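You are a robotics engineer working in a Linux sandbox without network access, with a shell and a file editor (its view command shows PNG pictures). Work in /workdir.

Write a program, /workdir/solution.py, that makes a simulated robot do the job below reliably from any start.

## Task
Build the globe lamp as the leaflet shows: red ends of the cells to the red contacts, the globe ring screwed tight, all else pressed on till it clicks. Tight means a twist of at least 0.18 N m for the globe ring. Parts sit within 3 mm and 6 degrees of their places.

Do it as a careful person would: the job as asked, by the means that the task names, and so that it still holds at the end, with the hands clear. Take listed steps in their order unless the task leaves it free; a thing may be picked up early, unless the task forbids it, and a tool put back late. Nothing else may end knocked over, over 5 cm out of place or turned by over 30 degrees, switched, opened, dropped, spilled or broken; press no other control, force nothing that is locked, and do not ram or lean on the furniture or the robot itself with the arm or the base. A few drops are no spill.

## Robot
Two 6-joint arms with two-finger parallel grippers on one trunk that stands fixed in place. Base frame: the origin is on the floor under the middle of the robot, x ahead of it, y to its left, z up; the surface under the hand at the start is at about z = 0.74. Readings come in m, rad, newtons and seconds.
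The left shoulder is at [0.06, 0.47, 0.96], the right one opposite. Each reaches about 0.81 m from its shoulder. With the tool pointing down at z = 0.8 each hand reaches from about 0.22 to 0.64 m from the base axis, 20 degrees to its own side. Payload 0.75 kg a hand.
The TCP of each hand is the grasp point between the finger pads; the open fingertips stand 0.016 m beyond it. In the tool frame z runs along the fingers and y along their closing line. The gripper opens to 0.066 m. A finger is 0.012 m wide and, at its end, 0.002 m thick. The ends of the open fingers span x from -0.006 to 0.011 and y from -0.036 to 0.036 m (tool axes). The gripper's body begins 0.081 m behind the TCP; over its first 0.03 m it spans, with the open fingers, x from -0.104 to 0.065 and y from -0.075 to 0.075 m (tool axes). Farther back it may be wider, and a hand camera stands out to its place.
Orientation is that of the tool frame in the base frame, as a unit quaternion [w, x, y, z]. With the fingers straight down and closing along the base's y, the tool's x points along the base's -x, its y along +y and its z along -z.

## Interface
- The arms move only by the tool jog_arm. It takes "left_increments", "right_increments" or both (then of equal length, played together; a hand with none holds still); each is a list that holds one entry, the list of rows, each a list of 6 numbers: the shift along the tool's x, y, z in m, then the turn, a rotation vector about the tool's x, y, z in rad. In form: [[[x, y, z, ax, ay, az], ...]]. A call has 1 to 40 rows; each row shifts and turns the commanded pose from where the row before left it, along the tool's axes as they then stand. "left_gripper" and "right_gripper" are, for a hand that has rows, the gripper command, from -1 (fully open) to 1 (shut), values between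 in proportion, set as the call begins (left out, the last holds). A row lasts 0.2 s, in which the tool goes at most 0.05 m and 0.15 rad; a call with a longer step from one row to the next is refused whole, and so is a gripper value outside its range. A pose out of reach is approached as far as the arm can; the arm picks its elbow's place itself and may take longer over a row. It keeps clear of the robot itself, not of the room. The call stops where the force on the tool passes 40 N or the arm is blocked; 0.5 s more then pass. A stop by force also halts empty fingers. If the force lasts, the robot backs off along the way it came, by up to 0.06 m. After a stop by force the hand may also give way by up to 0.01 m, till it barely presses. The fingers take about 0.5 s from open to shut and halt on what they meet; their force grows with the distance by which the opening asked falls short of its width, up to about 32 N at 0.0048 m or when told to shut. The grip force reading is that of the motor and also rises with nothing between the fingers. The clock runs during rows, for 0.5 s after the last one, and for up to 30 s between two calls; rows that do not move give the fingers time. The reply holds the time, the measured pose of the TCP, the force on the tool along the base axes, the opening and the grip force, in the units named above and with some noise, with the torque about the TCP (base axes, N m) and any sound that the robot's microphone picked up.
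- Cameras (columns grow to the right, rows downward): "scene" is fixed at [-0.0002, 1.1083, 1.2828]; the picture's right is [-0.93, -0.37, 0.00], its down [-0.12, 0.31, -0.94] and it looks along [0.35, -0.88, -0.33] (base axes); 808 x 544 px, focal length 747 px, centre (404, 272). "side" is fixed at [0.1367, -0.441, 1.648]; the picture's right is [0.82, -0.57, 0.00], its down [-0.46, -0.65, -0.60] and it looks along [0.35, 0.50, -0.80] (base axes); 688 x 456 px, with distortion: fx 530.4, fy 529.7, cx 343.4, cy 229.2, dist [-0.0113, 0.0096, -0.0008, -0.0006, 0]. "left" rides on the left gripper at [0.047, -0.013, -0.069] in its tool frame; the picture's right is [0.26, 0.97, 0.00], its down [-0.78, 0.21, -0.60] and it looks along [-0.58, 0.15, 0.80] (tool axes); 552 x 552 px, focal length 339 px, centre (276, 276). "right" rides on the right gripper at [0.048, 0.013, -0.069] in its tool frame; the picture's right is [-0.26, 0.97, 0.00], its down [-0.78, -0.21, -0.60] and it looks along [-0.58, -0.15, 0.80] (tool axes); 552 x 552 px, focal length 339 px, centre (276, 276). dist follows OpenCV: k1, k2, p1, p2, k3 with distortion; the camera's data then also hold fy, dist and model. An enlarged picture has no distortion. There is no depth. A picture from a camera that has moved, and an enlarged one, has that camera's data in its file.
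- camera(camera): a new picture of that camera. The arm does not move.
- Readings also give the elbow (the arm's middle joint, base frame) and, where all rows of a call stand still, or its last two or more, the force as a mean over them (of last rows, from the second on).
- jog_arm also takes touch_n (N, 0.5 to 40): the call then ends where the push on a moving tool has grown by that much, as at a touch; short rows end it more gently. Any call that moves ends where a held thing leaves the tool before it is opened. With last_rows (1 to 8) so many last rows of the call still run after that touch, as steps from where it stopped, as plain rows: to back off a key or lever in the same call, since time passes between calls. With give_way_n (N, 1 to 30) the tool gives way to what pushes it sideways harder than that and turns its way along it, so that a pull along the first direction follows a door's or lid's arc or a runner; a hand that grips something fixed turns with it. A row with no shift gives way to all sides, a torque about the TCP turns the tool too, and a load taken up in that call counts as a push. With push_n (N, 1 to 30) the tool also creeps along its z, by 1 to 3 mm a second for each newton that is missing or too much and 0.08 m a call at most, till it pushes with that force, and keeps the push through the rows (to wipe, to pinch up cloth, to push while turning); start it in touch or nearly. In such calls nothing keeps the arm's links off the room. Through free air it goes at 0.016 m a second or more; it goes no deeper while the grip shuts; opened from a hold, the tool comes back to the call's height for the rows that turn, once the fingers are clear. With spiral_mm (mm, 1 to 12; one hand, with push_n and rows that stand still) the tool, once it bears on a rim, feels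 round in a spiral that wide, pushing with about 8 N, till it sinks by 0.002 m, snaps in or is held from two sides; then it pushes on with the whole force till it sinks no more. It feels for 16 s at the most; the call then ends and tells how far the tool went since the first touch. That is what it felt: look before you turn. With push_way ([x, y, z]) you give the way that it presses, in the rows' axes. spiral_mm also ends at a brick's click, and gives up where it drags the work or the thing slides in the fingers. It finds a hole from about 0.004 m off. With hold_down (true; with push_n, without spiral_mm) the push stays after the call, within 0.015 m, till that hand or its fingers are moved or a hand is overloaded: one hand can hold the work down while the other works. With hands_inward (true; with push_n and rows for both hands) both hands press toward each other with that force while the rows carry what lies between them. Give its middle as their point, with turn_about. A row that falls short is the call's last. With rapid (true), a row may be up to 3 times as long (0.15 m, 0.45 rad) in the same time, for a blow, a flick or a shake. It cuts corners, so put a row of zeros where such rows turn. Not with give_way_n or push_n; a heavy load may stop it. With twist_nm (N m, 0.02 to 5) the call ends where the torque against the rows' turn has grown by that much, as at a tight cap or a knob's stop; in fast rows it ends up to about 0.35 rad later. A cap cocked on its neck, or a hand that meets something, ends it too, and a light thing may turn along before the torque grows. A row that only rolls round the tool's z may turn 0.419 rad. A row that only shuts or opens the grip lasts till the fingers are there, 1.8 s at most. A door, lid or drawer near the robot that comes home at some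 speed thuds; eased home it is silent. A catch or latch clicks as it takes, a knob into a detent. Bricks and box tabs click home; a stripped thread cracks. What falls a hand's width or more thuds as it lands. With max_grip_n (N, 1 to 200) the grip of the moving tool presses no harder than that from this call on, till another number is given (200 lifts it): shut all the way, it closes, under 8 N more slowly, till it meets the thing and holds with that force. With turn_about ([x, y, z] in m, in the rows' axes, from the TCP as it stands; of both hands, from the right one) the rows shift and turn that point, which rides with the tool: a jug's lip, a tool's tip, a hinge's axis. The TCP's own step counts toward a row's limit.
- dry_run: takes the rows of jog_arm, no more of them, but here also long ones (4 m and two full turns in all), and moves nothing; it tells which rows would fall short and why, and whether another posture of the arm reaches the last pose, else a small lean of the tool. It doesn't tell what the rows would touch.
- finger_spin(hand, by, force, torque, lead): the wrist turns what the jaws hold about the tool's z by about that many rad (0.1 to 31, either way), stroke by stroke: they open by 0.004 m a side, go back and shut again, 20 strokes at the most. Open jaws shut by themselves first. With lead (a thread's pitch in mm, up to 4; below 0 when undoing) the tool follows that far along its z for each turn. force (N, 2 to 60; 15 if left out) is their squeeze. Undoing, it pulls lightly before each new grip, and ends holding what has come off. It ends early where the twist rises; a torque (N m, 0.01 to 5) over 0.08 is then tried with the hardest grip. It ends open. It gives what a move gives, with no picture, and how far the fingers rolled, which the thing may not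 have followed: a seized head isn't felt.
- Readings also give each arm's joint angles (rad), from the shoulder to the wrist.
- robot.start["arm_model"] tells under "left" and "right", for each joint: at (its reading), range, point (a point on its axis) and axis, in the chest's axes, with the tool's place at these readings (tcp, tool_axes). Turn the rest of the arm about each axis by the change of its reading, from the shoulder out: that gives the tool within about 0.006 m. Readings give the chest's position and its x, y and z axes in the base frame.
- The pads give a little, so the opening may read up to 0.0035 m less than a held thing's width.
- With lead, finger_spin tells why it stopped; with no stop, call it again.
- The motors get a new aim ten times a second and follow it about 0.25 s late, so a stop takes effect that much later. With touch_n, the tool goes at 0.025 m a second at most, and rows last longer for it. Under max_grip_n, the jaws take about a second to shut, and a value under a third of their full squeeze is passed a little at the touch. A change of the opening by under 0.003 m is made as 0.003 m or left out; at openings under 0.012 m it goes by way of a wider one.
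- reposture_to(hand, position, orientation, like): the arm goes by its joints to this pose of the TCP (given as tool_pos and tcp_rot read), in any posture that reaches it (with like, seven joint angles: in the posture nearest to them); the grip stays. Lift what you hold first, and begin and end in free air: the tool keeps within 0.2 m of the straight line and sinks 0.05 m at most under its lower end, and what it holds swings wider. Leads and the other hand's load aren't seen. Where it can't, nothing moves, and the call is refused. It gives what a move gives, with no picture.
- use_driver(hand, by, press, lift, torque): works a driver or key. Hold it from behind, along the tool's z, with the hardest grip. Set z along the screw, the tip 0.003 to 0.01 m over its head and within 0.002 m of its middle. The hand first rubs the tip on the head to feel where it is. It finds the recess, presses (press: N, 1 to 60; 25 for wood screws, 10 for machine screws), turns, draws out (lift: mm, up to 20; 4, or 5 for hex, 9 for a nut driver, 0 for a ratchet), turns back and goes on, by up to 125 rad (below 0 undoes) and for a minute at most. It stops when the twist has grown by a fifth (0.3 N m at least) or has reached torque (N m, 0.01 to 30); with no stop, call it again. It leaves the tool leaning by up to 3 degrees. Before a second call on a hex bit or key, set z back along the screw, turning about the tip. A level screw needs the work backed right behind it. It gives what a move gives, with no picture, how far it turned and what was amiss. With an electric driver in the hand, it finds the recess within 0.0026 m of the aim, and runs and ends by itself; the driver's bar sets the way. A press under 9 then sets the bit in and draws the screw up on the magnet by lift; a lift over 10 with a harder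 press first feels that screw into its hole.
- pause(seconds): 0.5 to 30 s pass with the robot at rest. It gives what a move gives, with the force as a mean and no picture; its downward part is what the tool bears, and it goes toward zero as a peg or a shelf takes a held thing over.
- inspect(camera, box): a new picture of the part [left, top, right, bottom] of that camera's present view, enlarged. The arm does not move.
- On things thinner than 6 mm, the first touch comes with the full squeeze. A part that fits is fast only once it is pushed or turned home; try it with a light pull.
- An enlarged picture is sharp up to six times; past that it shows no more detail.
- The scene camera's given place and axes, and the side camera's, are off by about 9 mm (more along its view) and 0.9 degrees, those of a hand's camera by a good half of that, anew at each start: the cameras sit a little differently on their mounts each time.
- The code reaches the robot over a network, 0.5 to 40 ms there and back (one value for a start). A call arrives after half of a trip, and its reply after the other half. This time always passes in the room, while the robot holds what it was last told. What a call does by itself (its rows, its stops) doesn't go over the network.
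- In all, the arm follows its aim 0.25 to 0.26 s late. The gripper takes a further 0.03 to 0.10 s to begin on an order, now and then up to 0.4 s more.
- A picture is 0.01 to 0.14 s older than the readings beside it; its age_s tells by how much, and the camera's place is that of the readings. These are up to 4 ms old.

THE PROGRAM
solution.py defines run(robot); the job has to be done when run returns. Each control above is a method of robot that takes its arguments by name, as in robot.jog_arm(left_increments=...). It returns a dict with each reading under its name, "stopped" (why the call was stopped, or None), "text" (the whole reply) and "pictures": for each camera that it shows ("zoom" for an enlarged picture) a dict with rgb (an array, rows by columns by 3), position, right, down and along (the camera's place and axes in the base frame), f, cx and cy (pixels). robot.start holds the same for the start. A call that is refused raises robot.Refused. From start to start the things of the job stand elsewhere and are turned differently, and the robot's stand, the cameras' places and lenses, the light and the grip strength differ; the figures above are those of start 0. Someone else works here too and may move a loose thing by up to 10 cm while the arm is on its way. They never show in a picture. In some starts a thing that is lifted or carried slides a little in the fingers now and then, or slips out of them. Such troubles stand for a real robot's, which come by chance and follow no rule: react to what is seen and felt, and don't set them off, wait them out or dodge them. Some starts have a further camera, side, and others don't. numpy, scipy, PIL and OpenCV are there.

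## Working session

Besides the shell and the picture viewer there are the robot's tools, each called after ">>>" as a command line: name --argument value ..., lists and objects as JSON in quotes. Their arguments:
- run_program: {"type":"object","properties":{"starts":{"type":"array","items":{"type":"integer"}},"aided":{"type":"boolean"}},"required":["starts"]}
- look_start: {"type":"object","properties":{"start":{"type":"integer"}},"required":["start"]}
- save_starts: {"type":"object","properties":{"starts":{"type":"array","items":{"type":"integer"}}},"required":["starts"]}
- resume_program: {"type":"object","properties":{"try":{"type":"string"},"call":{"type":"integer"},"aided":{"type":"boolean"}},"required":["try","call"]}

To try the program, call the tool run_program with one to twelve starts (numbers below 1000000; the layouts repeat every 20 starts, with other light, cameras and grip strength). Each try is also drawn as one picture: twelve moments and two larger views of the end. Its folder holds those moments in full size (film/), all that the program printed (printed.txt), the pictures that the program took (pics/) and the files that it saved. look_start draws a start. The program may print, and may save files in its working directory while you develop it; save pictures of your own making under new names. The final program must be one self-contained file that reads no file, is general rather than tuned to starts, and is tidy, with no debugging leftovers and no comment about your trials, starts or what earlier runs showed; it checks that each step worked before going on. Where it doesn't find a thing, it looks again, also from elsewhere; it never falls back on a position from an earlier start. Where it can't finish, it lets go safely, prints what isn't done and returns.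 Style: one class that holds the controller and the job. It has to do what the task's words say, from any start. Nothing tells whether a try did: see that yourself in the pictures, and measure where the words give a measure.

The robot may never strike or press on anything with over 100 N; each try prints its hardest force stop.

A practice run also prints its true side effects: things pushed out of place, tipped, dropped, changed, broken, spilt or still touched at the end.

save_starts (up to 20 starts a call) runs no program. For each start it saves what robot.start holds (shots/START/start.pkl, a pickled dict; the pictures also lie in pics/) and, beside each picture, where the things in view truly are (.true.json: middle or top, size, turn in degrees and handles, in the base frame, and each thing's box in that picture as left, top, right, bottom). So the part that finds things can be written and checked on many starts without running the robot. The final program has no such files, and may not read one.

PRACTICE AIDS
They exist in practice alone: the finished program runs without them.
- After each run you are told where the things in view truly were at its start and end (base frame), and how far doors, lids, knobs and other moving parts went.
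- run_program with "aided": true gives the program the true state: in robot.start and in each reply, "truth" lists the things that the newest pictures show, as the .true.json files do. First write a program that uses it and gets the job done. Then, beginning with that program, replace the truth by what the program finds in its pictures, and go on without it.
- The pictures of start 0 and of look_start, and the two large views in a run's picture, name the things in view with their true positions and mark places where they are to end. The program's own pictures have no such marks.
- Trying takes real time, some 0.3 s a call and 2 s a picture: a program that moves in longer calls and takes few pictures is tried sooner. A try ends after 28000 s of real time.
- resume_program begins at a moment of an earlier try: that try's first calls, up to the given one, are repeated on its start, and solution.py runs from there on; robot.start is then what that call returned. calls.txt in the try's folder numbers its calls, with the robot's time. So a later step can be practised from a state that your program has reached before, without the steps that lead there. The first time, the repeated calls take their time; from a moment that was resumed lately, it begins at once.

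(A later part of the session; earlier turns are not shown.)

```bash
cd /workdir; ls; ls dev src runs; wc -l src/*; cat solution.py; cat dev/harness.py; cat dev/build.sh
```

```text
dev
pics
runs
shots
solution.py
src
start0
dev:
__pycache__
a.jpg
a.png
b.jpg
b.png
ba.py
ba2.py
build.sh
cache
cal_all.py
exp.py
f_base.py
f_rest.py
fitk.py
harness.py
job1.py
kin.py
lamp0.py
lamp1.py
lay.py
m_left0.jpg
m_left1.jpg
m_right0.jpg
m_right1.jpg
m_scene0.jpg
m_scene1.jpg
m_side0.jpg
m_side1.jpg
mont.py
o1.txt
o16.txt
o2.txt
om.py
sfm.py
shapefit.py
stiff.py
sub.py
t1.py
t10.py
t11.py
t12.py
t13.py
t14.py
t2.py
t3.py
t4.py
t5.py
t6.py
t7.py
t8.py
t9.py
tri.py
tri2.py
util.py
vis.py

runs:
002_start11
003_start11
004_start11
004_start16
005_start7
006_start3
007_start3
008_start3
009_start15
010_start7
011_start7
012_start7
013_start7
014_start7
015_start7
016_start7
017_start7
018_start7
019_start7
020_start7
021_start7
022_start20
022_start21
022_start22
022_start23
022_start24
022_start25
022_start26
022_start27
022_start28
022_start29
023_start28
024_start28
025_start28

src:
a_geom.py
b_calib.py
c_mesh.py
d_parts.py
e_plan.py
f_find.py
g_job.py
t_ctl0.py
t_ctl1.py
  203 src/a_geom.py
  169 src/b_calib.py
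  214 src/c_mesh.py
   94 src/d_parts.py
  308 src/e_plan.py
  137 src/f_find.py
  546 src/g_job.py
   96 src/t_ctl0.py
  173 src/t_ctl1.py
 1940 total
import sys; sys.path.insert(0,'/workdir/dev')
import harness
from harness import *
class D(Dev):
    def bear(s,arm,T,point,force,depth):
        if arm.load and arm.load.kind=='stick' and not hasattr(s,'once'):
            s.once=1
            for off in ((0,0.003),(0.0015,0),(0,0)):
                T1=pose((*off,0))@T; log('offset',off)
                s.glide(arm,raised(T1,0.008),0.005); s.settle(arm,raised(T1,0.007),point,0.5,6)
                super().bear(arm,T1,point,13 if off[1] else 10,depth)
                if s.clicked or off==(0,0): return
                s.relax(arm); s.see(arm); s.glide(arm,raised(s.tool(arm),0.006),0.004)
        else: super().bear(arm,T,point,force,depth)
def run(robot): harness.run(robot,'/workdir/runs/024_start28/state194.pkl',4,D)
from lamp1 import *
import lamp1 as L, pickle, os, time, vis, traceback, glob
np.set_printoptions(precision=1,suppress=True,linewidth=200)
DATA=[]; LOG=None; B=None
def log(*a): print('[%d %.0f]'%(B.robot.n,B.reply['clock']),*a,file=LOG,flush=True)
class Spy:
    def __init__(s,robot): s.r=robot; s.start=robot.start; s.Refused=robot.Refused; s.n=0; s.truth=None
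    def __getattr__(s,k):
        f=getattr(s.r,k)
        def g(**kw):
            r=f(**kw); s.n+=1
            extra={k:v for k,v in r.items() if k not in s.start and 'mean force' not in k and 'joints allow' not in k and k not in('pictures','truth','taken')}
            if extra: log('   **',k,extra)
            if 'truth' in r: s.truth=r['truth']
            return r
        return g
def fmt(T): return '%s tilt %.1f yaw %.1f'%(T[:3,3]*1000-(0,0,740),np.degrees(np.arccos(np.clip(T[2,2],-1,1))),np.degrees(np.arctan2(T[1,2],T[0,2]) if lying(T) else heading(T)))
def dgap(A,C): d=gap(A,C); return '%s %s'%(d[:3]*1000,np.degrees(d[3:]))
def match2(views,thing,spread,others,search=6):
    T,q=match(views,thing,spread,others,search)
    if hasattr(thing,'kind'):
        log('     match',thing.kind,'pic',[v.k for v in views],'s%d q %.2f col %.2f'%(search,q,agreement(views,thing.mesh,T,others)),dgap(T,thing.T))
        for v in views: v.shown[thing.kind]=v.shown.get(thing.kind) if thing.kind in v.shown and v.shown[thing.kind][2]>q-0.05 else (thing.mesh,T,q)
    return T,q
L.match=match2
class Dev(LampBuilder):
    k=0; pending=()
    def flush(s,keep=0):
        while len(s.pending)>keep:
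            v,s.pending=s.pending[0],s.pending[1:]
            if v.shown: v.free=clear_of(v,fingers_of(v))
            if v.k>24: cv2.imwrite('o%03d.jpg'%v.k,vis.overlay(L,v,[x[:2] for x in v.shown.values()])[:,:,::-1])
            pickle.dump(dict(png=cv2.imencode('.jpg',v.rgb,[1,97,cv2.IMWRITE_JPEG_SAMPLING_FACTOR,0x111111])[1],arm=v.arm.name,q=v.q,C=v.C,K=v.K,opening=v.opening,shown={k:x[1:] for k,x in v.shown.items()}),open('v%03d.pkl'%v.k,'wb'))
    def look(s,arm):
        v=super().look(arm); s.k+=1; v.k=s.k; v.shown={}; s.pending+=(v,)
        d=gap(true_chain(arm,v.q)[0],s.tool(arm))[:3]*1000
        if abs(d).max()>0.3: log('   crept',d)
        if s.k>24: s.flush(3)
        return v
    def persist(s,step,*a):
        s.reply=s.robot.pause(seconds=0.5)
        pickle.dump({k:v for k,v in vars(s).items() if k not in('robot','reply','pending')},open('state%d.pkl'%s.robot.n,'wb')); log('==========',step.__name__,a,'checkpoint',s.robot.n)
        return super().persist(step,*a)
    def state(s,a): return '%s tool %s F %s open %.1f'%(a.name,s.tool(a)[:3,3]*1000-(0,0,740),s.reading(a,'ft_force'),s.reading(a,'opening')*1000)
    def send(s,arm,aims,**o):
        r=super().send(arm,aims,**o); DATA.append((s.robot.n,arm.name,arm.aim,s.joints(arm),s.reading(arm,'ft_force'),s.reading(arm,'ft_torque'),arm.lags.copy()))
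        if getattr(s,'verbose',0): log('       .',s.state(arm),'twist %.2f q7 %.2f'%(s.twist(arm),s.joints(arm)[5]),*([dgap(s.tool(arm)@inv(arm.held),s.base.T@s.seat)] if arm.load else []))
        return r
    def bear(s,*a,**k):
        old=getattr(s,'verbose',0); s.verbose=1; arm=a[0]; log('   bear',a[3],s.state(arm),*([dgap(s.tool(arm)@inv(arm.held),s.base.T@s.seat)] if arm.load else []))
        try: return super().bear(*a,**k)
        finally: s.verbose=old
    def stroke(s,arm):
        s.verbose=1
        try: return super().stroke(arm)
        finally: s.verbose=0
    def settle(s,arm,T,point,*a):
        n=s.robot.n; super().settle(arm,T,point,*a); getattr(s,'verbose',0) or log('   settle',s.robot.n-n,dgap(s.tool(arm)@pose(point),T@pose(point)))
    def grip(s,arm,o):
        super().grip(arm,o)
        if o==0: log('   shut',s.state(arm))
    def spot(s,thing,views):
        super().spot(thing,views); log('  spot',thing.kind,len(views),'LOST' if thing.lost else fmt(thing.T))
    def lose(s,thing,reason): log('LOSE',thing.kind,reason); super().lose(thing,reason)
    def see_ring(s,*a): h=super().see_ring(*a); log('   ring height %.1f'%(h*1000),'base',fmt(s.base.T)); return h
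def wrapm(name):
    def f(s,thing,move):
        log(name.upper(),thing.kind,move.arm.name,'cost %.1f w %.0f lean %.0f>%.0f'%(move.cost,move.width*1000,np.degrees(lean_of(move.tool)),np.degrees(lean_of(move.goal@move.held))),fmt(thing.T),'->',fmt(move.goal)); s.seat=inv(s.base.T)@move.goal
        try: return getattr(LampBuilder,name)(s,thing,move)
        except Trouble as e: log('TROUBLE',e); raise
    setattr(Dev,name,f)
for n in('pick','set_down','insert'): wrapm(n)
def run(robot,resume=None,skip=0,cls=Dev):
    global LOG,B
    LOG=open('log.txt','w'); t0=time.time()
    if resume:
        B=cls.__new__(cls); vars(B).update(pickle.load(open(resume,'rb'))); B.robot=Spy(robot); B.reply=robot.start
        for t in B.things:
            if t.kind!='base': t.mesh=SHAPES[t.kind]
        real=B.persist; count=iter(range(99)); cls.persist0=cls.persist; cls.persist=lambda s,*a: next(count)<skip or cls.persist0(s,*a)
    else: B=cls(Spy(robot))
    try: B.build()
    except Exception: print(traceback.format_exc()[-900:]); log(traceback.format_exc())
    finally: B.flush(); pickle.dump(DATA,open('data.pkl','wb')); pickle.dump(B.arms,open('arms.pkl','wb')); print('calls',B.robot.n,'pics',B.k,'real %.0f'%(time.time()-t0))
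cd /workdir && cat src/a_geom.py src/b_calib.py src/c_mesh.py src/d_parts.py src/e_plan.py src/f_find.py src/g_job.py > dev/lamp1.py
```

```bash
cd /workdir; cat src/g_job.py
```

```text
# ---------------------------------------------------------------- the controller and the job

# Where the left hand looks over the table (the right one mirrors it): x, y, z, then yaw, lean and its way in degrees.
SURVEY = [(0.27, 0.50, 1.00, 0, 0, 0), (0.40, 0.42, 0.95, 70, 15, -90), (0.46, 0.42, 0.91, -100, 20, 60),
          (0.50, 0.32, 0.98, -10, 5, 180), (0.28, 0.30, 0.90, 20, 18, 160), (0.45, 0.22, 0.89, -140, 25, -20),
          (0.27, 0.15, 1.02, 0, 8, 150), (0.46, 0.12, 0.97, 0, 8, -60), (0.36, 0.08, 0.89, 60, 22, -110),
          (0.29, 0.00, 0.95, -50, 0, 0), (0.49, 0.02, 0.90, -110, 33, -45), (0.36, 0.03, 0.90, -10, 15, 10)]
LAGS = np.array([(-3, -26, -8, -4, -3, -3), (1.5, 10, 4, 0, 2, 3)]) * 0.001
STIFFNESS = np.array([43, 200, 300, 10.4, 37, 10.4])
LEAST_MOVE = np.array([0.6, 1.5, 1.5, 1.5, 1.5, 4]) * 0.001
ORIGIN = np.zeros(3)
GOOD_MATCH = 0.45
FIRM_PUSH, LIGHT_PUSH, STEADYING_PUSH = 33, 14, 18
TIGHT_READING, WRIST_ROLL = 0.38, 2.65


class Trouble(Exception):
    """A step went wrong, and has to be tried anew."""


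def new_thing(kind, T=None):
    return SimpleNamespace(kind=kind, mesh=SHAPES[kind], T=T, lost=T is None)


def survey_poses(arm):
    return [downward((x, y * arm.side, z), *np.radians([yaw * arm.side, lean, towards * arm.side]))
            for x, y, z, yaw, lean, towards in SURVEY]


class LampBuilder:
    def __init__(self, robot):
        self.robot, self.reply = robot, robot.start
        self.arms = [self.new_arm("left", 1), self.new_arm("right", -1)]
        self.things, self.base, self.base_spot = [], new_thing("base"), None
        self.clicked = False

    # ------------------------------------------------------------ readings

    def new_arm(self, name, side):
        start = self.robot.start
        model = start["arm_model"][name]
        chest = pose(start["chest position"], np.transpose(start["chest axes"]))
        arm = SimpleNamespace(name=name, side=side, at=np.take(model["at"], JOINTS),
                              range=np.take(model["range"], JOINTS, 0), errors=np.zeros(len(ERROR_SPREAD)),
                              axes=unit(np.take(model["axis"], JOINTS, 0)) @ chest[:3, :3].T,
                              points=apply(chest, np.take(model["point"], JOINTS, 0)),
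                              tool_at=chest @ pose(model["tcp"], np.transpose(model["tool_axes"])),
                              lags=LAGS.copy(), load=None)
        arm.shoulder, arm.aim = arm.points[1], arm.at.copy()
        arm.hand_length = np.linalg.norm(arm.tool_at[:3, 3] - arm.points[4])
        arm.mount = inv(arm.tool_at) @ self.read_camera(start["pictures"][name])
        return arm

    @staticmethod
    def read_camera(picture):
        return pose(picture["position"], np.transpose([picture[k] for k in ("right", "down", "along")]))

    def reading(self, arm, name):
        return np.array(self.reply[f"{arm.name}_{name}"])

    def joints(self, arm):
        """The joint angles that best agree with the rounded readings of joints and tool."""
        q = self.reading(arm, "joint angles")[JOINTS]
        read = pose(self.reading(arm, "tool_pos"), Rotation.from_quat(np.roll(self.reading(arm, "tcp_rot"), -1)).as_matrix())
        T, axes, points = chain(arm, q)
        weight = np.repeat([4.0, 0.5], 3)
        J = twists(axes, points, T[:3, 3]) * weight[:, None]
        return q + np.linalg.solve(J.T @ J + np.eye(6), J.T @ (gap(read, T) * weight))

    def tool(self, arm):
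        return true_chain(arm, self.joints(arm))[0]

    def twist(self, arm):
        """The torque against a turn about the tool's z."""
        return -self.reading(arm, "ft_torque") @ chain(arm, self.joints(arm))[0][:3, 2]

    # ------------------------------------------------------------ moving

    def send(self, arm, aims, **options):
        """Sends motor aims as rows of tool increments; tells whether they all ran."""
        way = [arm.aim]
        for aim in aims:
            step = gap(chain(arm, aim)[0], chain(arm, way[-1])[0])
            count = int(max(np.linalg.norm(step[:3]) / 0.046, np.linalg.norm(step[3:]) / 0.14)) + 1
            way += list(np.linspace(way[-1], aim, count + 1)[1:])
        poses = [chain(arm, q)[0] for q in way]
        steps = [inv(a) @ b for a, b in zip(poses, poses[1:])]
        rows = [np.r_[step[:3, 3], rotvec(step)].tolist() for step in steps]
        for first in range(0, len(rows), 40):
            self.reply = self.robot.jog_arm(**{arm.name + "_increments": [rows[first:first + 40]]}, **options)
            self.clicked |= "snap" in str(self.reply.get("heard"))
            arm.aim = self.joints(arm) if self.reply["stopped"] else way[min(first + 40, len(rows))]
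            if arm.load and self.reading(arm, "opening") < arm.width - 6 * MM:
                self.lose(arm.load, "slipped out of the fingers")
            if self.reply["stopped"]:
                return False
        return True

    def follow(self, arm, path, free=True):
        """Takes the joints along a path, leading each by the lag at which friction lets it go.
        Where the hand ends in free air, it learns those lags."""
        q = self.joints(arm)
        lag, aims, way, turned = arm.aim - q, [], np.zeros(6), q
        for point in path:
            moving = np.abs(point - q) > LEAST_MOVE
            turned = np.where(moving & (np.sign(point - q) != way), q, turned)
            way = np.where(moving, np.sign(point - q), way)
            edge = np.where(way > 0, arm.lags[1], arm.lags[0])
            if aims:
                lag = np.where(moving, edge, lag)
            else:
                lag = np.where(moving & ((edge - lag) * way > 0), edge, lag)
                aims.append(q + lag - moving * way * LEAST_MOVE)
            q = np.where(moving, point, q)
            aims.append(q + lag)
        if not self.send(arm, aims) and free:
            raise Trouble(self.reply["stopped"])
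        after = self.joints(arm)
        for j in np.flatnonzero(way * free):
            side = int(way[j] > 0)
            surprise = arm.aim[j] - after[j] - arm.lags[side, j]
            stuck = (after - turned)[j] / (q - turned)[j] < 0.3
            common = surprise - np.clip(surprise, -0.004, 0.004)
            arm.lags[:, j] += 0.8 * common * (not stuck)
            arm.lags[side, j] += 0.8 * surprise if stuck else 0.35 * (surprise - common)
        middle, half = arm.lags.mean(0), np.diff(LAGS, axis=0)[0] / 2
        arm.lags = middle + np.outer((-1, 1), np.clip(np.diff(arm.lags, axis=0)[0] / 2, 0.4 * half, 1.5 * half + 0.003))

    def glide(self, arm, T, step, free=True):
        self.follow(arm, line(arm, self.joints(arm), T, step), free)

    def settle(self, arm, T, point, within, tries):
        """Nudges the joints till a point of the tool is within so many mm of where T puts it."""
        within = np.array([within, within, 1.5, 18, 18, 18]) * 0.001
        for _ in range(tries):
            q = self.joints(arm)
            now, axes, points = true_chain(arm, q)
            miss = gap(T @ pose(point), now @ pose(point)) / within
            if np.abs(miss).max() < 1:
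                return
            if np.abs(miss * within)[:3].max() > 0.015:
                raise Trouble("the hand didn't get to its place")
            J = twists(axes, points, apply(now, point)) / within[:, None]
            used, step = np.zeros(6, bool), np.zeros(6)
            while np.abs(miss - J @ step).max() > 0.45 and not used.all():
                gain = (J.T @ (miss - J @ step)) ** 2 / (J ** 2).sum(0) * (1, 0.5, 0.7, 1, 1, 1)
                used[np.where(used, -1, gain).argmax()] = True
                step[used] = np.linalg.lstsq(J[:, used], miss, rcond=None)[0]
            self.follow(arm, [np.clip(q + step, *joint_limits(arm))])

    def clearance(self, arm, tools):
        """How far the hand and its load would stay above everything at each tool pose."""
        points = [fingers_at(self.reading(arm, "opening")), BODY_POINTS]
        if arm.load:
            points.append(apply(inv(arm.held), arm.load.mesh.points))
        return headroom(self.room(arm.load)[10], placed(tools, np.vstack(points)))

    def cross(self, arm, T):
        """Goes up, over everything, and down to T."""
        path, now = [self.joints(arm)], self.tool(arm)
        way = np.array([true_chain(arm, q)[0] for q in path + line(arm, path[0], T, 0.015)])
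        top = (way[:, 2, 3] - self.clearance(arm, way)).max() + 0.018
        for stop in (raised(now, max(top - now[2, 3], 0)), raised(T, max(top - T[2, 3], 0)), T):
            if np.abs(gap(stop, true_chain(arm, path[-1])[0])).max() > 0.002:
                path += line(arm, path[-1], stop, 0.028 if arm.load else 0.04)
        self.follow(arm, path[1:] or path)

    def park(self, arm):
        T = survey_poses(arm)[0]
        if np.abs(gap(T, self.tool(arm))[:3]).max() > 0.03:
            self.cross(arm, T)

    def travel(self, arm, T):
        for other in self.arms:
            if other is not arm:
                self.park(other)
        self.cross(arm, T)

    def grip(self, arm, opening):
        self.send(arm, [arm.aim], **{arm.name + "_gripper": float(np.clip(1 - 2 * opening / FULL_OPENING, -1, 1))})

    def bear(self, arm, T, point, force, depth):
        """Takes a point of the tool step by step down the vertical through where T puts it,
        till it bears with a force, something clicks, or it is a depth beyond."""
        lags, before = arm.lags.copy(), np.inf
        try:
            for _ in range(45):
                now, axes, points = true_chain(arm, self.joints(arm))
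                height, missing = apply(now - T, point)[2], force - self.reading(arm, "ft_force")[2]
                if self.clicked or missing < 1 or height < -depth:
                    return
                if before - height > 0.7 * MM and height > 0:
                    self.settle(arm, raised(T, height - 2.5 * MM), point, 0.5, 1)
                else:
                    self.settle(arm, raised(T, height), point, 0.7, 1)
                    lead = -twists(axes, points, apply(now, point))[2] * min(missing, 4) / STIFFNESS
                    arm.lags = arm.lags + lead
                    if not self.send(arm, [arm.aim + lead / 2, arm.aim + lead]):
                        return
                before = height
        finally:
            arm.lags = lags

    def relax(self, arm):
        self.send(arm, np.linspace(arm.aim, self.joints(arm) + arm.lags.mean(0), 4)[1:])

    # ------------------------------------------------------------ seeing

    def scene(self, *without):
        return [(thing.mesh, thing.T) for thing in self.things if not thing.lost and not any(thing is w for w in without)]

    def room(self, without=None):
        return room_in(self.scene(without, *[arm.load for arm in self.arms]))

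    def lose(self, thing, reason):
        thing.lost = True
        for arm in self.arms:
            if arm.load is thing:
                arm.load, arm.lags = None, arm.bare_lags
        raise Trouble(f"the {thing.kind} {reason}")

    def look(self, arm):
        picture = self.robot.camera(camera=arm.name)["pictures"][arm.name]
        q, f = solve_joints(arm, self.read_camera(picture) @ inv(arm.mount), self.joints(arm), chain), picture["f"]
        return SimpleNamespace(rgb=np.array(picture["rgb"]), arm=arm, q=q, C=camera_model(arm, q)[0],
                               K=np.array([[f, 0, picture["cx"] - 0.5], [0, f, picture["cy"] - 0.5], [0, 0, 1]]),
                               opening=self.reading(arm, "opening"))

    def see(self, arm):
        """A new view. It also tells how the hand's load now sits in the fingers."""
        view, thing = prepare(self.look(arm)), arm.load
        if thing:
            tool = true_chain(arm, view.q)[0]
            thing.T = tool @ inv(arm.held)
            (T, quality), (slid, better) = (
                match([view], thing, free_to([shift, 0.3, shift], [1, turn, 1], tool[:3, :3]), self.scene(thing), search)
                for shift, turn, search in ((2, 4, 2), (8, 15, 8)))
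            if max(quality, better) < GOOD_MATCH / 2:
                self.lose(thing, "is not in the fingers")
            thing.T = slid if better > quality + 0.05 else T
            arm.held = inv(thing.T) @ tool
            view.free &= clear_of(view, [(thing.mesh, thing.T)])
        return view

    def refit(self, thing, views, search=6):
        """Makes sure that a resting thing is where it is thought to be, and notes its exact pose."""
        tilt = 1.0 if lying(thing.T) else 0.1
        T, quality = match(views, thing, free_to([search, search, 0.4], [tilt, tilt, search]), self.scene(thing), search)
        if quality < GOOD_MATCH:
            self.lose(thing, "is not where it was")
        thing.T = loop_turned(views, T) if thing.kind == "hat" else T

    def spot(self, thing, views):
        """Looks for a thing all over the views."""
        rests = list(PARTS[thing.kind].rests)
        if thing.T is not None and thing is not self.base:
            rests.append(raised(rests[0], 24 * MM))
        T, quality = locate(views, thing, rests, self.scene(thing))
        if quality > GOOD_MATCH:
            thing.T = loop_turned(nearest_views(views, T[:3, 3]), T) if thing.kind == "hat" else T
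            thing.lost = False
            if thing.kind == "cell" and abs(T[2, 3] - rests[1][2, 3]) < 3 * MM:
                self.things.append(new_thing("cell rest", flat(*T[:2, 3], np.arctan2(T[1, 2], T[0, 2]))))

    def find(self, thing):
        """Looks for a lost thing from ever more places, beginning near where it last was."""
        last = (0.45, 0, TABLE) if thing.T is None else thing.T[:3, 3]
        places = [(arm, T) for arm in self.arms for T in survey_poses(arm)]
        places.sort(key=lambda place: np.linalg.norm((apply(place[1], (-0.06, 0, 0.2)) - last)[:2]))
        views = []
        for first, end in ((0, 3), (3, 8), (8, len(places))):
            for arm, T in sorted(places[first:end], key=lambda place: place[0].side):
                self.travel(arm, raised(T, max(0.04 - self.clearance(arm, T), 0.04)))
                views.append(self.see(arm))
            self.spot(thing, views)
            if not thing.lost:
                return
        raise Trouble(f"the {thing.kind} is nowhere to be seen")

    def survey(self):
        """Looks over the table with both hands, learns the arms' errors, and finds what lies there."""
        views = []
        for arm in self.arms:
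            for T in survey_poses(arm):
                self.travel(arm, T)
                views.append(self.look(arm))
            arm.table_colour = table_colour(views[-len(SURVEY):])
        if not calibrate(self.arms, views) < 0.8 * MM:
            raise Trouble("the pictures of the table don't agree")
        views = [prepare(view) for view in views]
        score, motion = sweep([halved(view) for view in views], leaflet_probes(), np.radians(np.arange(-150, -30, 2)), [])
        if score > GOOD_MATCH:
            self.things.append(new_thing("leaflet", motion @ lies()))
        self.things += [self.base, *map(new_thing, ("cover", "globe", "hat", "cell", "cell", "ring", "stick"))]
        stand = new_thing("wooden ring")
        for thing in self.things + [stand]:
            if thing.lost:
                self.spot(thing, views)
        if not stand.lost:
            self.things.append(stand)
        return True

    # ------------------------------------------------------------ handling

    def pick(self, thing, move):
        """Takes a thing up, unless a close look shows that the grip has to be planned anew."""
        arm, planned, back = move.arm, thing.T, look_back(thing, move.tool)
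        self.grip(arm, FULL_OPENING)
        self.travel(arm, backed(move.tool, back))
        self.refit(thing, [self.see(arm)])
        if (np.abs(gap(thing.T, planned)) > np.repeat([0.008, 0.15], 3)).any():
            return
        self.glide(arm, backed(thing.T @ inv(planned) @ move.tool, back - 0.012), 0.012)
        self.refit(thing, [self.see(arm)], 2)
        tool = thing.T @ inv(planned) @ move.tool
        self.grip(arm, opening_for(move.width))
        self.glide(arm, tool, 0.009)
        self.settle(arm, tool, PAD, 1, 4)
        self.grip(arm, 0)
        if not -5 * MM < self.reading(arm, "opening") - move.width < 3 * MM:
            self.grip(arm, opening_for(move.width))
            self.glide(arm, backed(tool, back), 0.012)
            self.lose(thing, "was missed")
        off = inv(self.tool(arm)) @ tool
        arm.held = move.held @ inv(pose(off[:3, 3] * (1, 0, 1), rotvec(off) * Y))
        arm.load, arm.width, arm.bare_lags = thing, move.width, arm.lags.copy()
        self.glide(arm, raised(self.tool(arm), 0.03), 0.01)
        self.see(arm)

    def release(self, arm):
        """Lets the load go where it is, and draws the hand clear of it."""
        thing, arm.load = arm.load, None
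        self.relax(arm)
        self.grip(arm, letting_go(arm.width))
        self.glide(arm, backed(self.tool(arm), look_back(thing, self.tool(arm))), 0.01)
        self.grip(arm, FULL_OPENING)

    def set_down(self, thing, move):
        arm = move.arm
        self.travel(arm, raised(move.goal @ arm.held, 0.02))
        self.see(arm)
        arm.lags = arm.bare_lags
        self.glide(arm, raised(move.goal @ arm.held, -MM), 0.005, free=False)
        thing.T = move.goal
        self.release(arm)
        self.refit(thing, [self.see(arm)])

    def find_seat(self, arm):
        """Looks at the base from over it, and from both sides where the load hides it."""
        over, views = self.tool(arm), [self.see(arm)]
        shown = silhouette(views[0], [(SHAPES["base"], self.base.T)])
        if arm.load.kind == "cover" or (shown * views[0].free).mean() < 0.02:
            for side in (1, -1):
                self.travel(arm, raised(over @ pose(Y * 0.065 * side), 0.03))
                views.append(self.see(arm))
        self.refit(self.base, views)
        return len(views) == 1

    def insert(self, thing, move):
        """Brings the held part to its seat, pushes it home and lets it go."""
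        arm, spec, base = move.arm, PARTS[thing.kind], self.base
        seat = inv(base.T) @ move.goal

        def over(height):
            return raised(base.T @ seat @ arm.held, height)

        hover = top_of(base) + 0.015 - apply(move.goal, thing.mesh.points)[:, 2].min()
        self.travel(arm, over(hover))
        in_sight = self.find_seat(arm)
        self.glide(arm, over(hover), 0.015)
        self.glide(arm, over(spec.gate + 2.5 * MM), 0.007)
        view = self.see(arm)
        if in_sight:
            self.refit(base, [view], 2)
        middle = inv(arm.held)[:3, 3]
        self.settle(arm, over(spec.gate + MM), middle, 0.5, 8)
        self.clicked = False
        self.bear(arm, over(0), middle, FIRM_PUSH if spec.press else LIGHT_PUSH, 2.5 * MM)
        thing.T = base.T @ seat
        if not self.clicked:
            self.relax(arm)
            self.see(arm)
            miss = gap(thing.T, base.T @ seat)
            if miss[2] > spec.proud or np.hypot(*miss[:2]) > 4 * MM:
                self.glide(arm, raised(self.tool(arm), spec.gate + 0.01 - miss[2]), 0.004, free=False)
                raise Trouble(f"the {thing.kind} doesn't enter its seat")
        self.release(arm)
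        if spec.press and not self.clicked:
            self.press(thing)
        self.confirm(arm, thing, seat)

    def press(self, thing):
        """Presses a part home with the fingertips."""
        point, way, opening, _, _ = PARTS[thing.kind].press
        tools = leaning_tools(closing_axes(way, thing.T), np.radians(np.arange(-24, 25, 8)))
        tools[:, :3, 3] = apply(thing.T, point) - tools[:, :3, :3] @ TIP
        costs = np.array([strain(arm, tools) for arm in self.arms])
        arm, tool = self.arms[costs.min(1).argmin()], tools[costs.min(0).argmin()]
        self.grip(arm, opening)
        self.travel(arm, raised(tool, 0.008))
        self.settle(arm, raised(tool, 0.006), TIP, 1, 4)
        self.bear(arm, tool, TIP, FIRM_PUSH + 3, PARTS[thing.kind].proud + 4 * MM)
        self.relax(arm)
        self.glide(arm, raised(self.tool(arm), 0.04), 0.012)
        self.grip(arm, FULL_OPENING)

    def confirm(self, arm, thing, seat):
        """Checks by eye that a part sits in its seat, and counts it to the base from then on."""
        view = self.see(arm)
        self.refit(self.base, [view], 3)
        thing.T = self.base.T @ seat
        T, quality = match([view], thing, free_to(3, 4), self.scene(thing), 3)
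        if quality < GOOD_MATCH or np.linalg.norm(gap(T, thing.T)[:3]) > PARTS[thing.kind].proud + MM:
            self.lose(thing, "is not in its seat")

    # ------------------------------------------------------------ the job

    def loose(self, kind=None):
        return [thing for thing in self.things if thing.kind in PARTS and PARTS[thing.kind].seats and kind in (None, thing.kind)]

    def place_base(self):
        """Brings the base to where the hands can work on it; tells whether it is there."""
        base = self.base
        if self.base_spot is not None and np.linalg.norm(gap(base.T, self.base_spot)[:3]) < 0.03:
            return True
        move, stay = base_move(self.arms, base, self.loose(), self.room)
        if any(arm.load is base for arm in self.arms):
            self.set_down(base, move)
        elif move.cost < stay - 1:
            self.pick(base, move)
            return False
        self.base_spot = base.T
        return True

    def mount(self, kind, place=0):
        """Takes the next step of bringing a part to its seat; tells whether it is there."""
        holding = [arm.load for arm in self.arms if arm.load and arm.load.kind == kind]
        if not holding and not self.place_base():
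            return False
        seat = PARTS[kind].seats[place]
        thing, move = min(((thing, next_move(self.arms, thing, self.base.T @ seat, self.room(thing)))
                           for thing in holding or self.loose(kind)), key=lambda plan: plan[1].cost)
        if move.cost == np.inf:
            self.lose(thing, "is out of the hands' reach")
        if not holding:
            self.pick(thing, move)
        elif not move.final:
            self.set_down(thing, move)
        else:
            self.insert(thing, move)
            self.things = [other for other in self.things if other is not thing]
            if kind != "ring":
                self.base.mesh = joined(self.base.mesh, thing.mesh, seat)
            return True
        return False

    def see_ring(self, arm, ring):
        """Notes where the base and the ring on its neck now are; gives the ring's height on the base."""
        view, height = self.see(arm), ring.T[2, 3] - self.base.T[2, 3]
        view.free, free = view.free & clear_of(view, [(ring.mesh, ring.T)]), view.free
        self.refit(self.base, [view], 8)
        view.free, ring.T = free, self.base.T @ on_neck(height / MM)[0]
        ring.T, quality = match([view], ring, free_to([0.3, 0.3, 3], 0.5), self.scene(), 2)
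        if quality < GOOD_MATCH:
            raise Trouble("the ring is not seen on the neck")
        return ring.T[2, 3] - self.base.T[2, 3]

    def stroke(self, arm):
        """Turns the gripped ring as far as the wrist goes, steadying the base; tells whether it got tight."""
        self.clicked = False
        self.bear(arm, self.tool(arm), ORIGIN, STEADYING_PUSH, 7 * MM)
        q = self.joints(arm)
        angle, roll = WRIST_ROLL + arm.side * q[5], -arm.side * np.eye(6)[5]
        sunk = solve_joints(arm, raised(self.tool(arm), -1.5 * THREAD_PITCH * angle / (2 * np.pi)), q) - q
        if self.send(arm, np.linspace(arm.aim, arm.aim + roll * angle + sunk, 41)[1:], twist_nm=0.24):
            return False
        self.bear(arm, self.tool(arm), ORIGIN, STEADYING_PUSH, 7 * MM)
        firm = 0
        for _ in range(14):
            if self.twist(arm) > TIGHT_READING:
                firm += 1
                if firm == 3:
                    return True
            self.send(arm, [arm.aim + roll * (0.003 if firm else 0.015)])
        return False

    def tighten(self):
        """Screws the ring down stroke by stroke; tells whether it is tight and at the end of its thread."""
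        ring = new_thing("ring", self.base.T @ on_neck(34)[0])
        arm = min(self.arms, key=lambda arm: strain(arm, ring_grip(arm, ring.T)))
        wound_back = pose(turn=-Z * WRIST_ROLL)
        self.grip(arm, FULL_OPENING)
        self.travel(arm, raised(ring_grip(arm, ring.T) @ wound_back, 0.095))
        self.see_ring(arm, ring)
        for _ in range(10):
            self.glide(arm, raised(ring_grip(arm, ring.T) @ wound_back, 0.02), 0.03)
            self.see_ring(arm, ring)
            tool = ring_grip(arm, ring.T) @ wound_back
            self.glide(arm, tool, 0.008)
            self.settle(arm, tool, PAD * Z, 0.6, 6)
            self.grip(arm, 0)
            tight = self.stroke(arm)
            self.relax(arm)
            self.grip(arm, FULL_OPENING)
            self.glide(arm, raised(self.tool(arm), 0.022), 0.01)
            if self.see_ring(arm, ring) < RING_HOME + 1.5 * MM and tight:
                self.glide(arm, raised(self.tool(arm), 0.075), 0.015)
                return True
        return False

    def persist(self, step, *arguments):
        """Repeats a step till it is done, looking anew for whatever went astray; tells whether it got done."""
        troubles = 0
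        for _ in range(40):
            try:
                for thing in self.things:
                    if thing.lost:
                        self.find(thing)
                if step(*arguments):
                    return True
            except Trouble as trouble:
                print("Trouble:", trouble)
                troubles += 1
                if troubles == 7:
                    break
        return False

    def build(self):
        steps = {"finding the parts": (self.survey,), "the first cell": (self.mount, "cell", 0),
                 "the second cell": (self.mount, "cell", 1), "the cell cover": (self.mount, "cover"),
                 "the light stick": (self.mount, "stick"), "the globe": (self.mount, "globe"),
                 "the globe ring": (self.mount, "ring"), "tightening the ring": (self.tighten,),
                 "the hat": (self.mount, "hat")}
        for name, step in list(steps.items()):
            if not self.persist(*step):
                break
            del steps[name]
        print("Not done: " + ", ".join(steps) if steps else "The lamp is built.")
        for arm in self.arms:
            self.park(arm)


def run(robot):
    LampBuilder(robot).build()
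```

```bash
cd /workdir; cat src/a_geom.py src/d_parts.py
```

```text
"""Builds the globe lamp with two arms, guided by the hand cameras."""
from types import SimpleNamespace

import cv2
import numpy as np
from scipy.spatial import ConvexHull
from scipy.spatial.transform import Rotation

MM = 0.001
TABLE = 0.74
X, Y, Z = np.eye(3)
JOINTS = [0, 1, 3, 4, 5, 6]
ARM_LENGTH, ELBOW_OFFSET = 0.606, 0.196


# ---------------------------------------------------------------- poses

def unit(v):
    return v / (np.linalg.norm(v, axis=-1, keepdims=True) + 1e-12)


def rot(vector):
    return Rotation.from_rotvec(vector).as_matrix()


def rotvec(matrix):
    return Rotation.from_matrix(matrix[:3, :3]).as_rotvec()


def pose(position=(0, 0, 0), turn=(0, 0, 0)):
    """A 4 x 4 pose from a position and a rotation vector or matrix."""
    T = np.eye(4)
    T[:3, 3] = position
    T[:3, :3] = rot(turn) if np.ndim(turn) == 1 else Rotation.from_matrix(turn).as_matrix()
    return T


def inv(T):
    return np.linalg.inv(T)


def apply(T, points):
    return np.asarray(points) @ T[:3, :3].T + T[:3, 3]


def nudged(T, twist):
    """T shifted by twist[:3] and turned about its own origin by twist[3:], in base axes."""
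    return pose(T[:3, 3] + twist[:3], rot(twist[3:]) @ T[:3, :3])


def gap(A, B):
    """The twist that takes B to A."""
    return np.r_[A[:3, 3] - B[:3, 3], rotvec(A[:3, :3] @ B[:3, :3].T)]


def raised(T, height):
    return pose(Z * height) @ T


def backed(tools, distance):
    """Tool poses drawn back along their own fingers."""
    tools = tools.copy()
    tools[..., :3, 3] -= np.asarray(distance)[..., None] * tools[..., :3, 2]
    return tools


def heading(T):
    return np.arctan2(T[1, 0], T[0, 0])


def flat(x, y, yaw=0.0, z=TABLE):
    return pose((x, y, z), Z * yaw)


def downward(position, yaw, lean=0.0, towards=0.0):
    """A tool pose whose camera looks along yaw and whose fingers lean towards a direction."""
    leaning = rot(lean * np.array([np.sin(towards), -np.cos(towards), 0]))
    return pose(position, leaning @ rot(Z * yaw) @ np.diag([-1.0, 1, -1]))


def angle_about(axis, a, b):
    return np.arctan2((np.cross(a, b) * axis).sum(-1), (a * b).sum(-1))


def wrap(angle):
    return (angle + np.pi) % (2 * np.pi) - np.pi


def cauchy(error, scale):
    return 1 / (1 + (error / scale) ** 2)


# ---------------------------------------------------------------- arm kinematics
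# An arm's errors: mount shift (3), mount tilt (2), joint offsets (6), sag of four joints (4),
# camera shift (3) and camera turn (3).

ERROR_SPREAD = np.r_[0.004, 0.004, 0.008, [0.008] * 2, [0.012] * 3, [0.06] * 3, [0.003] * 4,
                     [0.006] * 3, [0.007] * 3]


def chain(arm, q):
    """The nominal tool pose at joint angles q, with each joint's axis and a point on it."""
    turns = Rotation.from_rotvec(arm.axes * (q - arm.at)[:, None]).as_matrix()
    R, t = np.eye(3), np.zeros(3)
    axes, points = np.empty((6, 3)), np.empty((6, 3))
    for i in range(6):
        axes[i], points[i] = R @ arm.axes[i], R @ arm.points[i] + t
        R = R @ turns[i]
        t = points[i] - R @ arm.points[i]
    T = np.eye(4)
    T[:3, :3], T[:3, 3] = R, t
    return T @ arm.tool_at, axes, points


def twists(axes, points, at):
    """How a frame at the given place moves for a turn about each axis (one column each)."""
    return np.vstack([np.cross(axes, at - points).T, axes.T])


def weight_torques(T, axes, points):
    """Rough torques of the arm's own weight on its second to fifth joint."""
    masses = np.array([(points[1] + points[2]) / 2, (points[2] + points[4]) / 2, (points[4] + T[:3, 3]) / 2])
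    levers = [(masses[first:] - points[j]).sum(0) for j, first in ((1, 0), (2, 1), (3, 2), (4, 2))]
    return (axes[1:5] * np.cross(levers, -7.5 * Z)).sum(1)


def true_chain(arm, q):
    """As chain, but where the arm really is when its joints read q."""
    e = arm.errors
    sag = np.r_[0, e[11:15] * weight_torques(*chain(arm, q)), 0]
    T, axes, points = chain(arm, q + e[5:11] + sag)
    mount = pose(arm.shoulder + e[:3], np.r_[e[3:5], 0]) @ pose(-arm.shoulder)
    return mount @ T, axes @ mount[:3, :3].T, apply(mount, points)


def camera_mount(arm):
    return nudged(arm.mount, arm.errors[15:])


def camera_model(arm, q):
    """The hand camera's true pose at q and its derivative by the arm's errors."""
    T, axes, points = true_chain(arm, q)
    C = T @ camera_mount(arm)
    joints = twists(axes, points, C[:3, 3])
    return C, np.hstack([np.eye(6, 3), twists(np.eye(2, 3), arm.shoulder, C[:3, 3]), joints,
                         joints[:, 1:5] * weight_torques(T, axes, points), np.kron(np.eye(2), T[:3, :3])])


def solve_joints(arm, T, q, model=true_chain):
    """Joint angles near q that put the tool at T, or None."""
    q = np.array(q, float)
    for _ in range(40):
        now, axes, points = model(arm, q)
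        error = gap(T, now)
        if np.abs(error).max() < 2e-6:
            return q
        J = twists(axes, points, now[:3, 3])
        step = np.linalg.solve(J.T @ J + 1e-7 * np.eye(6), J.T @ error)
        q += step / max(1, np.abs(step).max() / 0.4)
    return None


def postures(arm, tools):
    """The elbow-up joint angles for a stack of tool poses, and each wrist's distance from the shoulder."""
    along = tools[..., :3, 2]
    wrist = tools[..., :3, 3] - arm.hand_length * along - arm.shoulder
    reach, out = np.linalg.norm(wrist, axis=-1), unit(wrist * (1, 1, 0))
    half_bend = np.arccos(np.minimum(reach / ARM_LENGTH, 1))
    slope = np.arccos(wrist[..., 2] / reach) + half_bend
    forearm = np.sin(slope)[..., None] * out + np.cos(slope)[..., None] * Z
    hinge = unit(np.cross(forearm, along))
    q = np.stack([-arm.side * np.arctan2(out[..., 1], out[..., 0]), slope - 2 * half_bend - ELBOW_OFFSET,
                  2 * half_bend + ELBOW_OFFSET, arm.side * angle_about(-forearm, np.cross(Z, out), hinge),
                  angle_about(hinge, forearm, along), arm.side * angle_about(-along, hinge, tools[..., :3, 1])], -1)
    return q - arm.errors[5:11], reach


def joint_limits(arm):
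    """The joints' ranges, short of their stops and of the postures in which two of them line up."""
    return (np.maximum(arm.range[:, 0] + 0.03, (-2, -2, 0.4, -1.7, 0.16, -4)),
            np.minimum(arm.range[:, 1] - 0.03, (2, 2, 2.8, 1.7, 4, 4)))


def joints_for(arm, T):
    """The joint angles that put the tool at T, or near it where it is out of reach."""
    q, _ = postures(arm, T)
    limited = np.clip(q, *joint_limits(arm))
    limited[1] -= (limited[2] - q[2]) / 2
    exact = solve_joints(arm, T, q) if (limited == q).all() else None
    return np.clip(limited, *joint_limits(arm)) if exact is None else exact


def line(arm, q, T, step):
    """Joint angles that take the tool along a straight line to T, easing in and out."""
    start, goal, path = true_chain(arm, q)[0], joints_for(arm, T), []
    shift = (true_chain(arm, goal)[0] - start)[:3, 3]
    count = max(np.linalg.norm(shift) / step, np.abs(goal - q).max() / (3.5 * step))
    for t in np.linspace(0, 1, int(1.3 * count) + 3)[1:]:
        t = 0.6 * t * t * (3 - 2 * t) + 0.4 * t
        guess = q + t * (goal - q)
        point = solve_joints(arm, pose(start[:3, 3] + t * shift, true_chain(arm, guess)[0][:3, :3]), guess)
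        path.append(guess if point is None or np.abs(point - guess).max() > 0.8 else point)
    return path


# ---------------------------------------------------------------- the lamp's parts (sizes in mm)
# Each part stands on its frame's origin; the cells' z runs to their red end, the base's x to its red contacts.

def base_solids():
    neck = pose((-50, 0, 0))
    solids = [block((0, 0, 12), (180, 82.5, 24), YELLOW, 4.5),
              moved(lathe([(22, 24, YELLOW), (24, 24, YELLOW), (24, 42, YELLOW), (22, 42, YELLOW)]), neck),
              moved(lathe([(5, 24, BLACK), (11.5, 24, BLACK), (11.5, 30, BLACK), (5, 30, BLACK)], 24), neck)]
    for y in (-17, 17):
        solids += [block((38, y, 25.15), (59.6, 9.3, 2.3), BLACK)]
        solids += [block((38 + x, y, 32), (2.2, 13.2, 16), colour) for x, colour in ((35, RED), (-35, BLACK))]
        solids += [block((38 + x, y + side, 30), (5, 1.7, 12), BLACK) for x in (-22, 22) for side in (-10.8, 10.8)]
    return solids


def hat_solids():
    wire = 1.6 * np.array([(np.cos(a), np.sin(a)) for a in np.arange(6) * np.pi / 3])
    hoops = [np.c_[(9.2 + wire[:, 0]) * np.cos(a), wire[:, 1], 17.7 + (12.4 + wire[:, 0]) * np.sin(a)]
             for a in np.linspace(0, np.pi, 7)]
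    cap = lathe([(0, 0, YELLOW), (27, 0, YELLOW), (27, 11.3, YELLOW), (8, 18.6, YELLOW), (0, 18.6, YELLOW)])
    return [cap] + [hull(np.vstack(pair), STEEL) for pair in zip(hoops, hoops[1:])]


SHAPES = {
    "base": shape(*base_solids()),
    "cell": shape(lathe([(0, -32.5, BLUE), (9.05, -32.5, BLUE), (9.05, 18.7, RED), (9.05, 31, RED), (3.7, 31, STEEL),
                         (3.7, 32.4, STEEL), (0, 32.4, STEEL)], 24)),
    "cover": shape(block((0, 0, 13.15), (81.2, 66.8, 26.3), BLACK, 0.8), block((0, 0, 30.8), (43, 13, 17), BLACK, 2.5)),
    "stick": shape(lathe([(0, -4.6, STEEL), (3.3, -4.6, STEEL), (4.3, -1.6, STEEL), (4.3, 0, GREEN), (16.45, 0, GREEN),
                          (16.45, 3.3, GREEN), (8.6, 3.3, WHITE), (8.6, 44.6, WHITE), (6.6, 46.6, WHITE),
                          (0, 46.6, WHITE)], 28)),
    "globe": shape(lathe([(r, z, WHITE) for r, z in ((18.3, 0), (19.7, 0), (21.1, 4.9), (24.6, 4.9), (24.6, 8.3),
                                                     (21.1, 8.3), (21.1, 78), (20.1, 80), (18.3, 80))])),
    "ring": shape(lathe([(r, z, BLACK) for r, z in ((26.2, 0), (29.2, 0), (29.2, 16.5), (28.2, 17.5), (21.6, 17.5),
                                                    (21.6, 14.5), (26.2, 14.5))])),
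    "hat": shape(*hat_solids()),
    "leaflet": shape(*[block((0, 96.5 + 5 * k, 4.4 + 17.3 * k), (440, 193 - 10 * k, 17.3), WHITE) for k in range(16)]),
    "wooden ring": shape(lathe([(0, 0, PALE_WOOD), (21.8, 0, PALE_WOOD), (21.8, 10, PALE_WOOD), (4.8, 10, DARK),
                                (0, 10, DARK)], 28)),
    "cell rest": shape(block((0, 0, 4), (60, 42, 8), PALE_WOOD),
                       *[block((x, y, 10.5), (7, 4, 5), PALE_WOOD) for x in (-20, 20) for y in (-11, 11)]),
}


def lies(height=0.0, tilt=0.0):
    """The pose of a part that rests on the table, tilted by so many degrees."""
    return pose(Z * (TABLE + height * MM), Y * np.radians(tilt))


def on_neck(height):
    return [pose(np.array([-50, 0, height]) * MM)]


def hold(point, way, width, floor=0.0, short=0.0):
    """Where the pads go, along which axis they close, how wide the part is there, the height of what lies
    below them, and how far they stay short of the point."""
    return np.array(point) * MM, way, width * MM, floor * MM, short * MM


def part(holds=(), rests=(lies(),), seats=(), turns=1, gate=0.0, proud=0.0, lean=0.0, press=None):
    """How a part is handled.

    holds: where it can be gripped, best first
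    rests: how it may lie on the table
    seats: its places on the base, each of which takes it in so many turns
    gate: how far above its seat it begins to enter
    proud: how far above its seat it may rest once it has entered
    lean: by how many degrees the hand may lean as it pushes
    press: where the fingertips can press on it, if it clicks home
    """
    return SimpleNamespace(holds=holds, rests=rests, seats=seats, turns=turns, gate=gate * MM, proud=proud * MM,
                           lean=np.radians(lean), press=press)


PARTS = {
    "base": part([hold((-50, 0, 34), "round", 48, 24)]),
    "cell": part([hold((0, 0, 0), "round", 18)], [lies(9.05, 90), lies(17, 90)],
                 [pose(np.array([38, y, 36]) * MM, Y * np.pi / 2) for y in (17, -17)],
                 gate=15, proud=9, lean=30, press=hold((-9, 0, 0), "z", 0)),
    "cover": part([hold((0, 0, 33), "y", 13, 26.3), hold((0, 0, 33), "x", 43, 26.3)], [lies()],
                  [pose(np.array([38, 0, 24]) * MM)], 2, gate=22, proud=5, lean=35, press=hold((0, 0, 39.3), "x", 0)),
    "stick": part([hold((0, 0, 27), "round", 17), hold((0, 0, 1.6), "round", 33), hold((-3, 0, 21), "lengthwise", 52),
                   hold((0, 0, 1.6), "z", 4, short=15)], [lies(16.2, 100.6)], on_neck(30), 24,
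                  gate=6, proud=3, lean=62, press=hold((0, 0, 46.6), "round", 0)),
    "globe": part([hold((0, 0, 17), "round", 42, 8.3)], [lies(), lies(24.7, 92.8)], on_neck(37.1), 24,
                  gate=6.5, proud=2.5, lean=35),
    "ring": part([hold((0, 0, 8), "round", 58)], [lies()], on_neck(36.2), 24, gate=69, proud=7, lean=25),
    "hat": part([hold((0, 0, 7), "round", 54)], [lies()], on_neck(108.7), 2,
                gate=10, proud=5, lean=30, press=hold((0, 0, 16), "y", 26)),
    "wooden ring": part(),
}
RING_HOME, THREAD_PITCH = 30.6 * MM, 2 * MM
```

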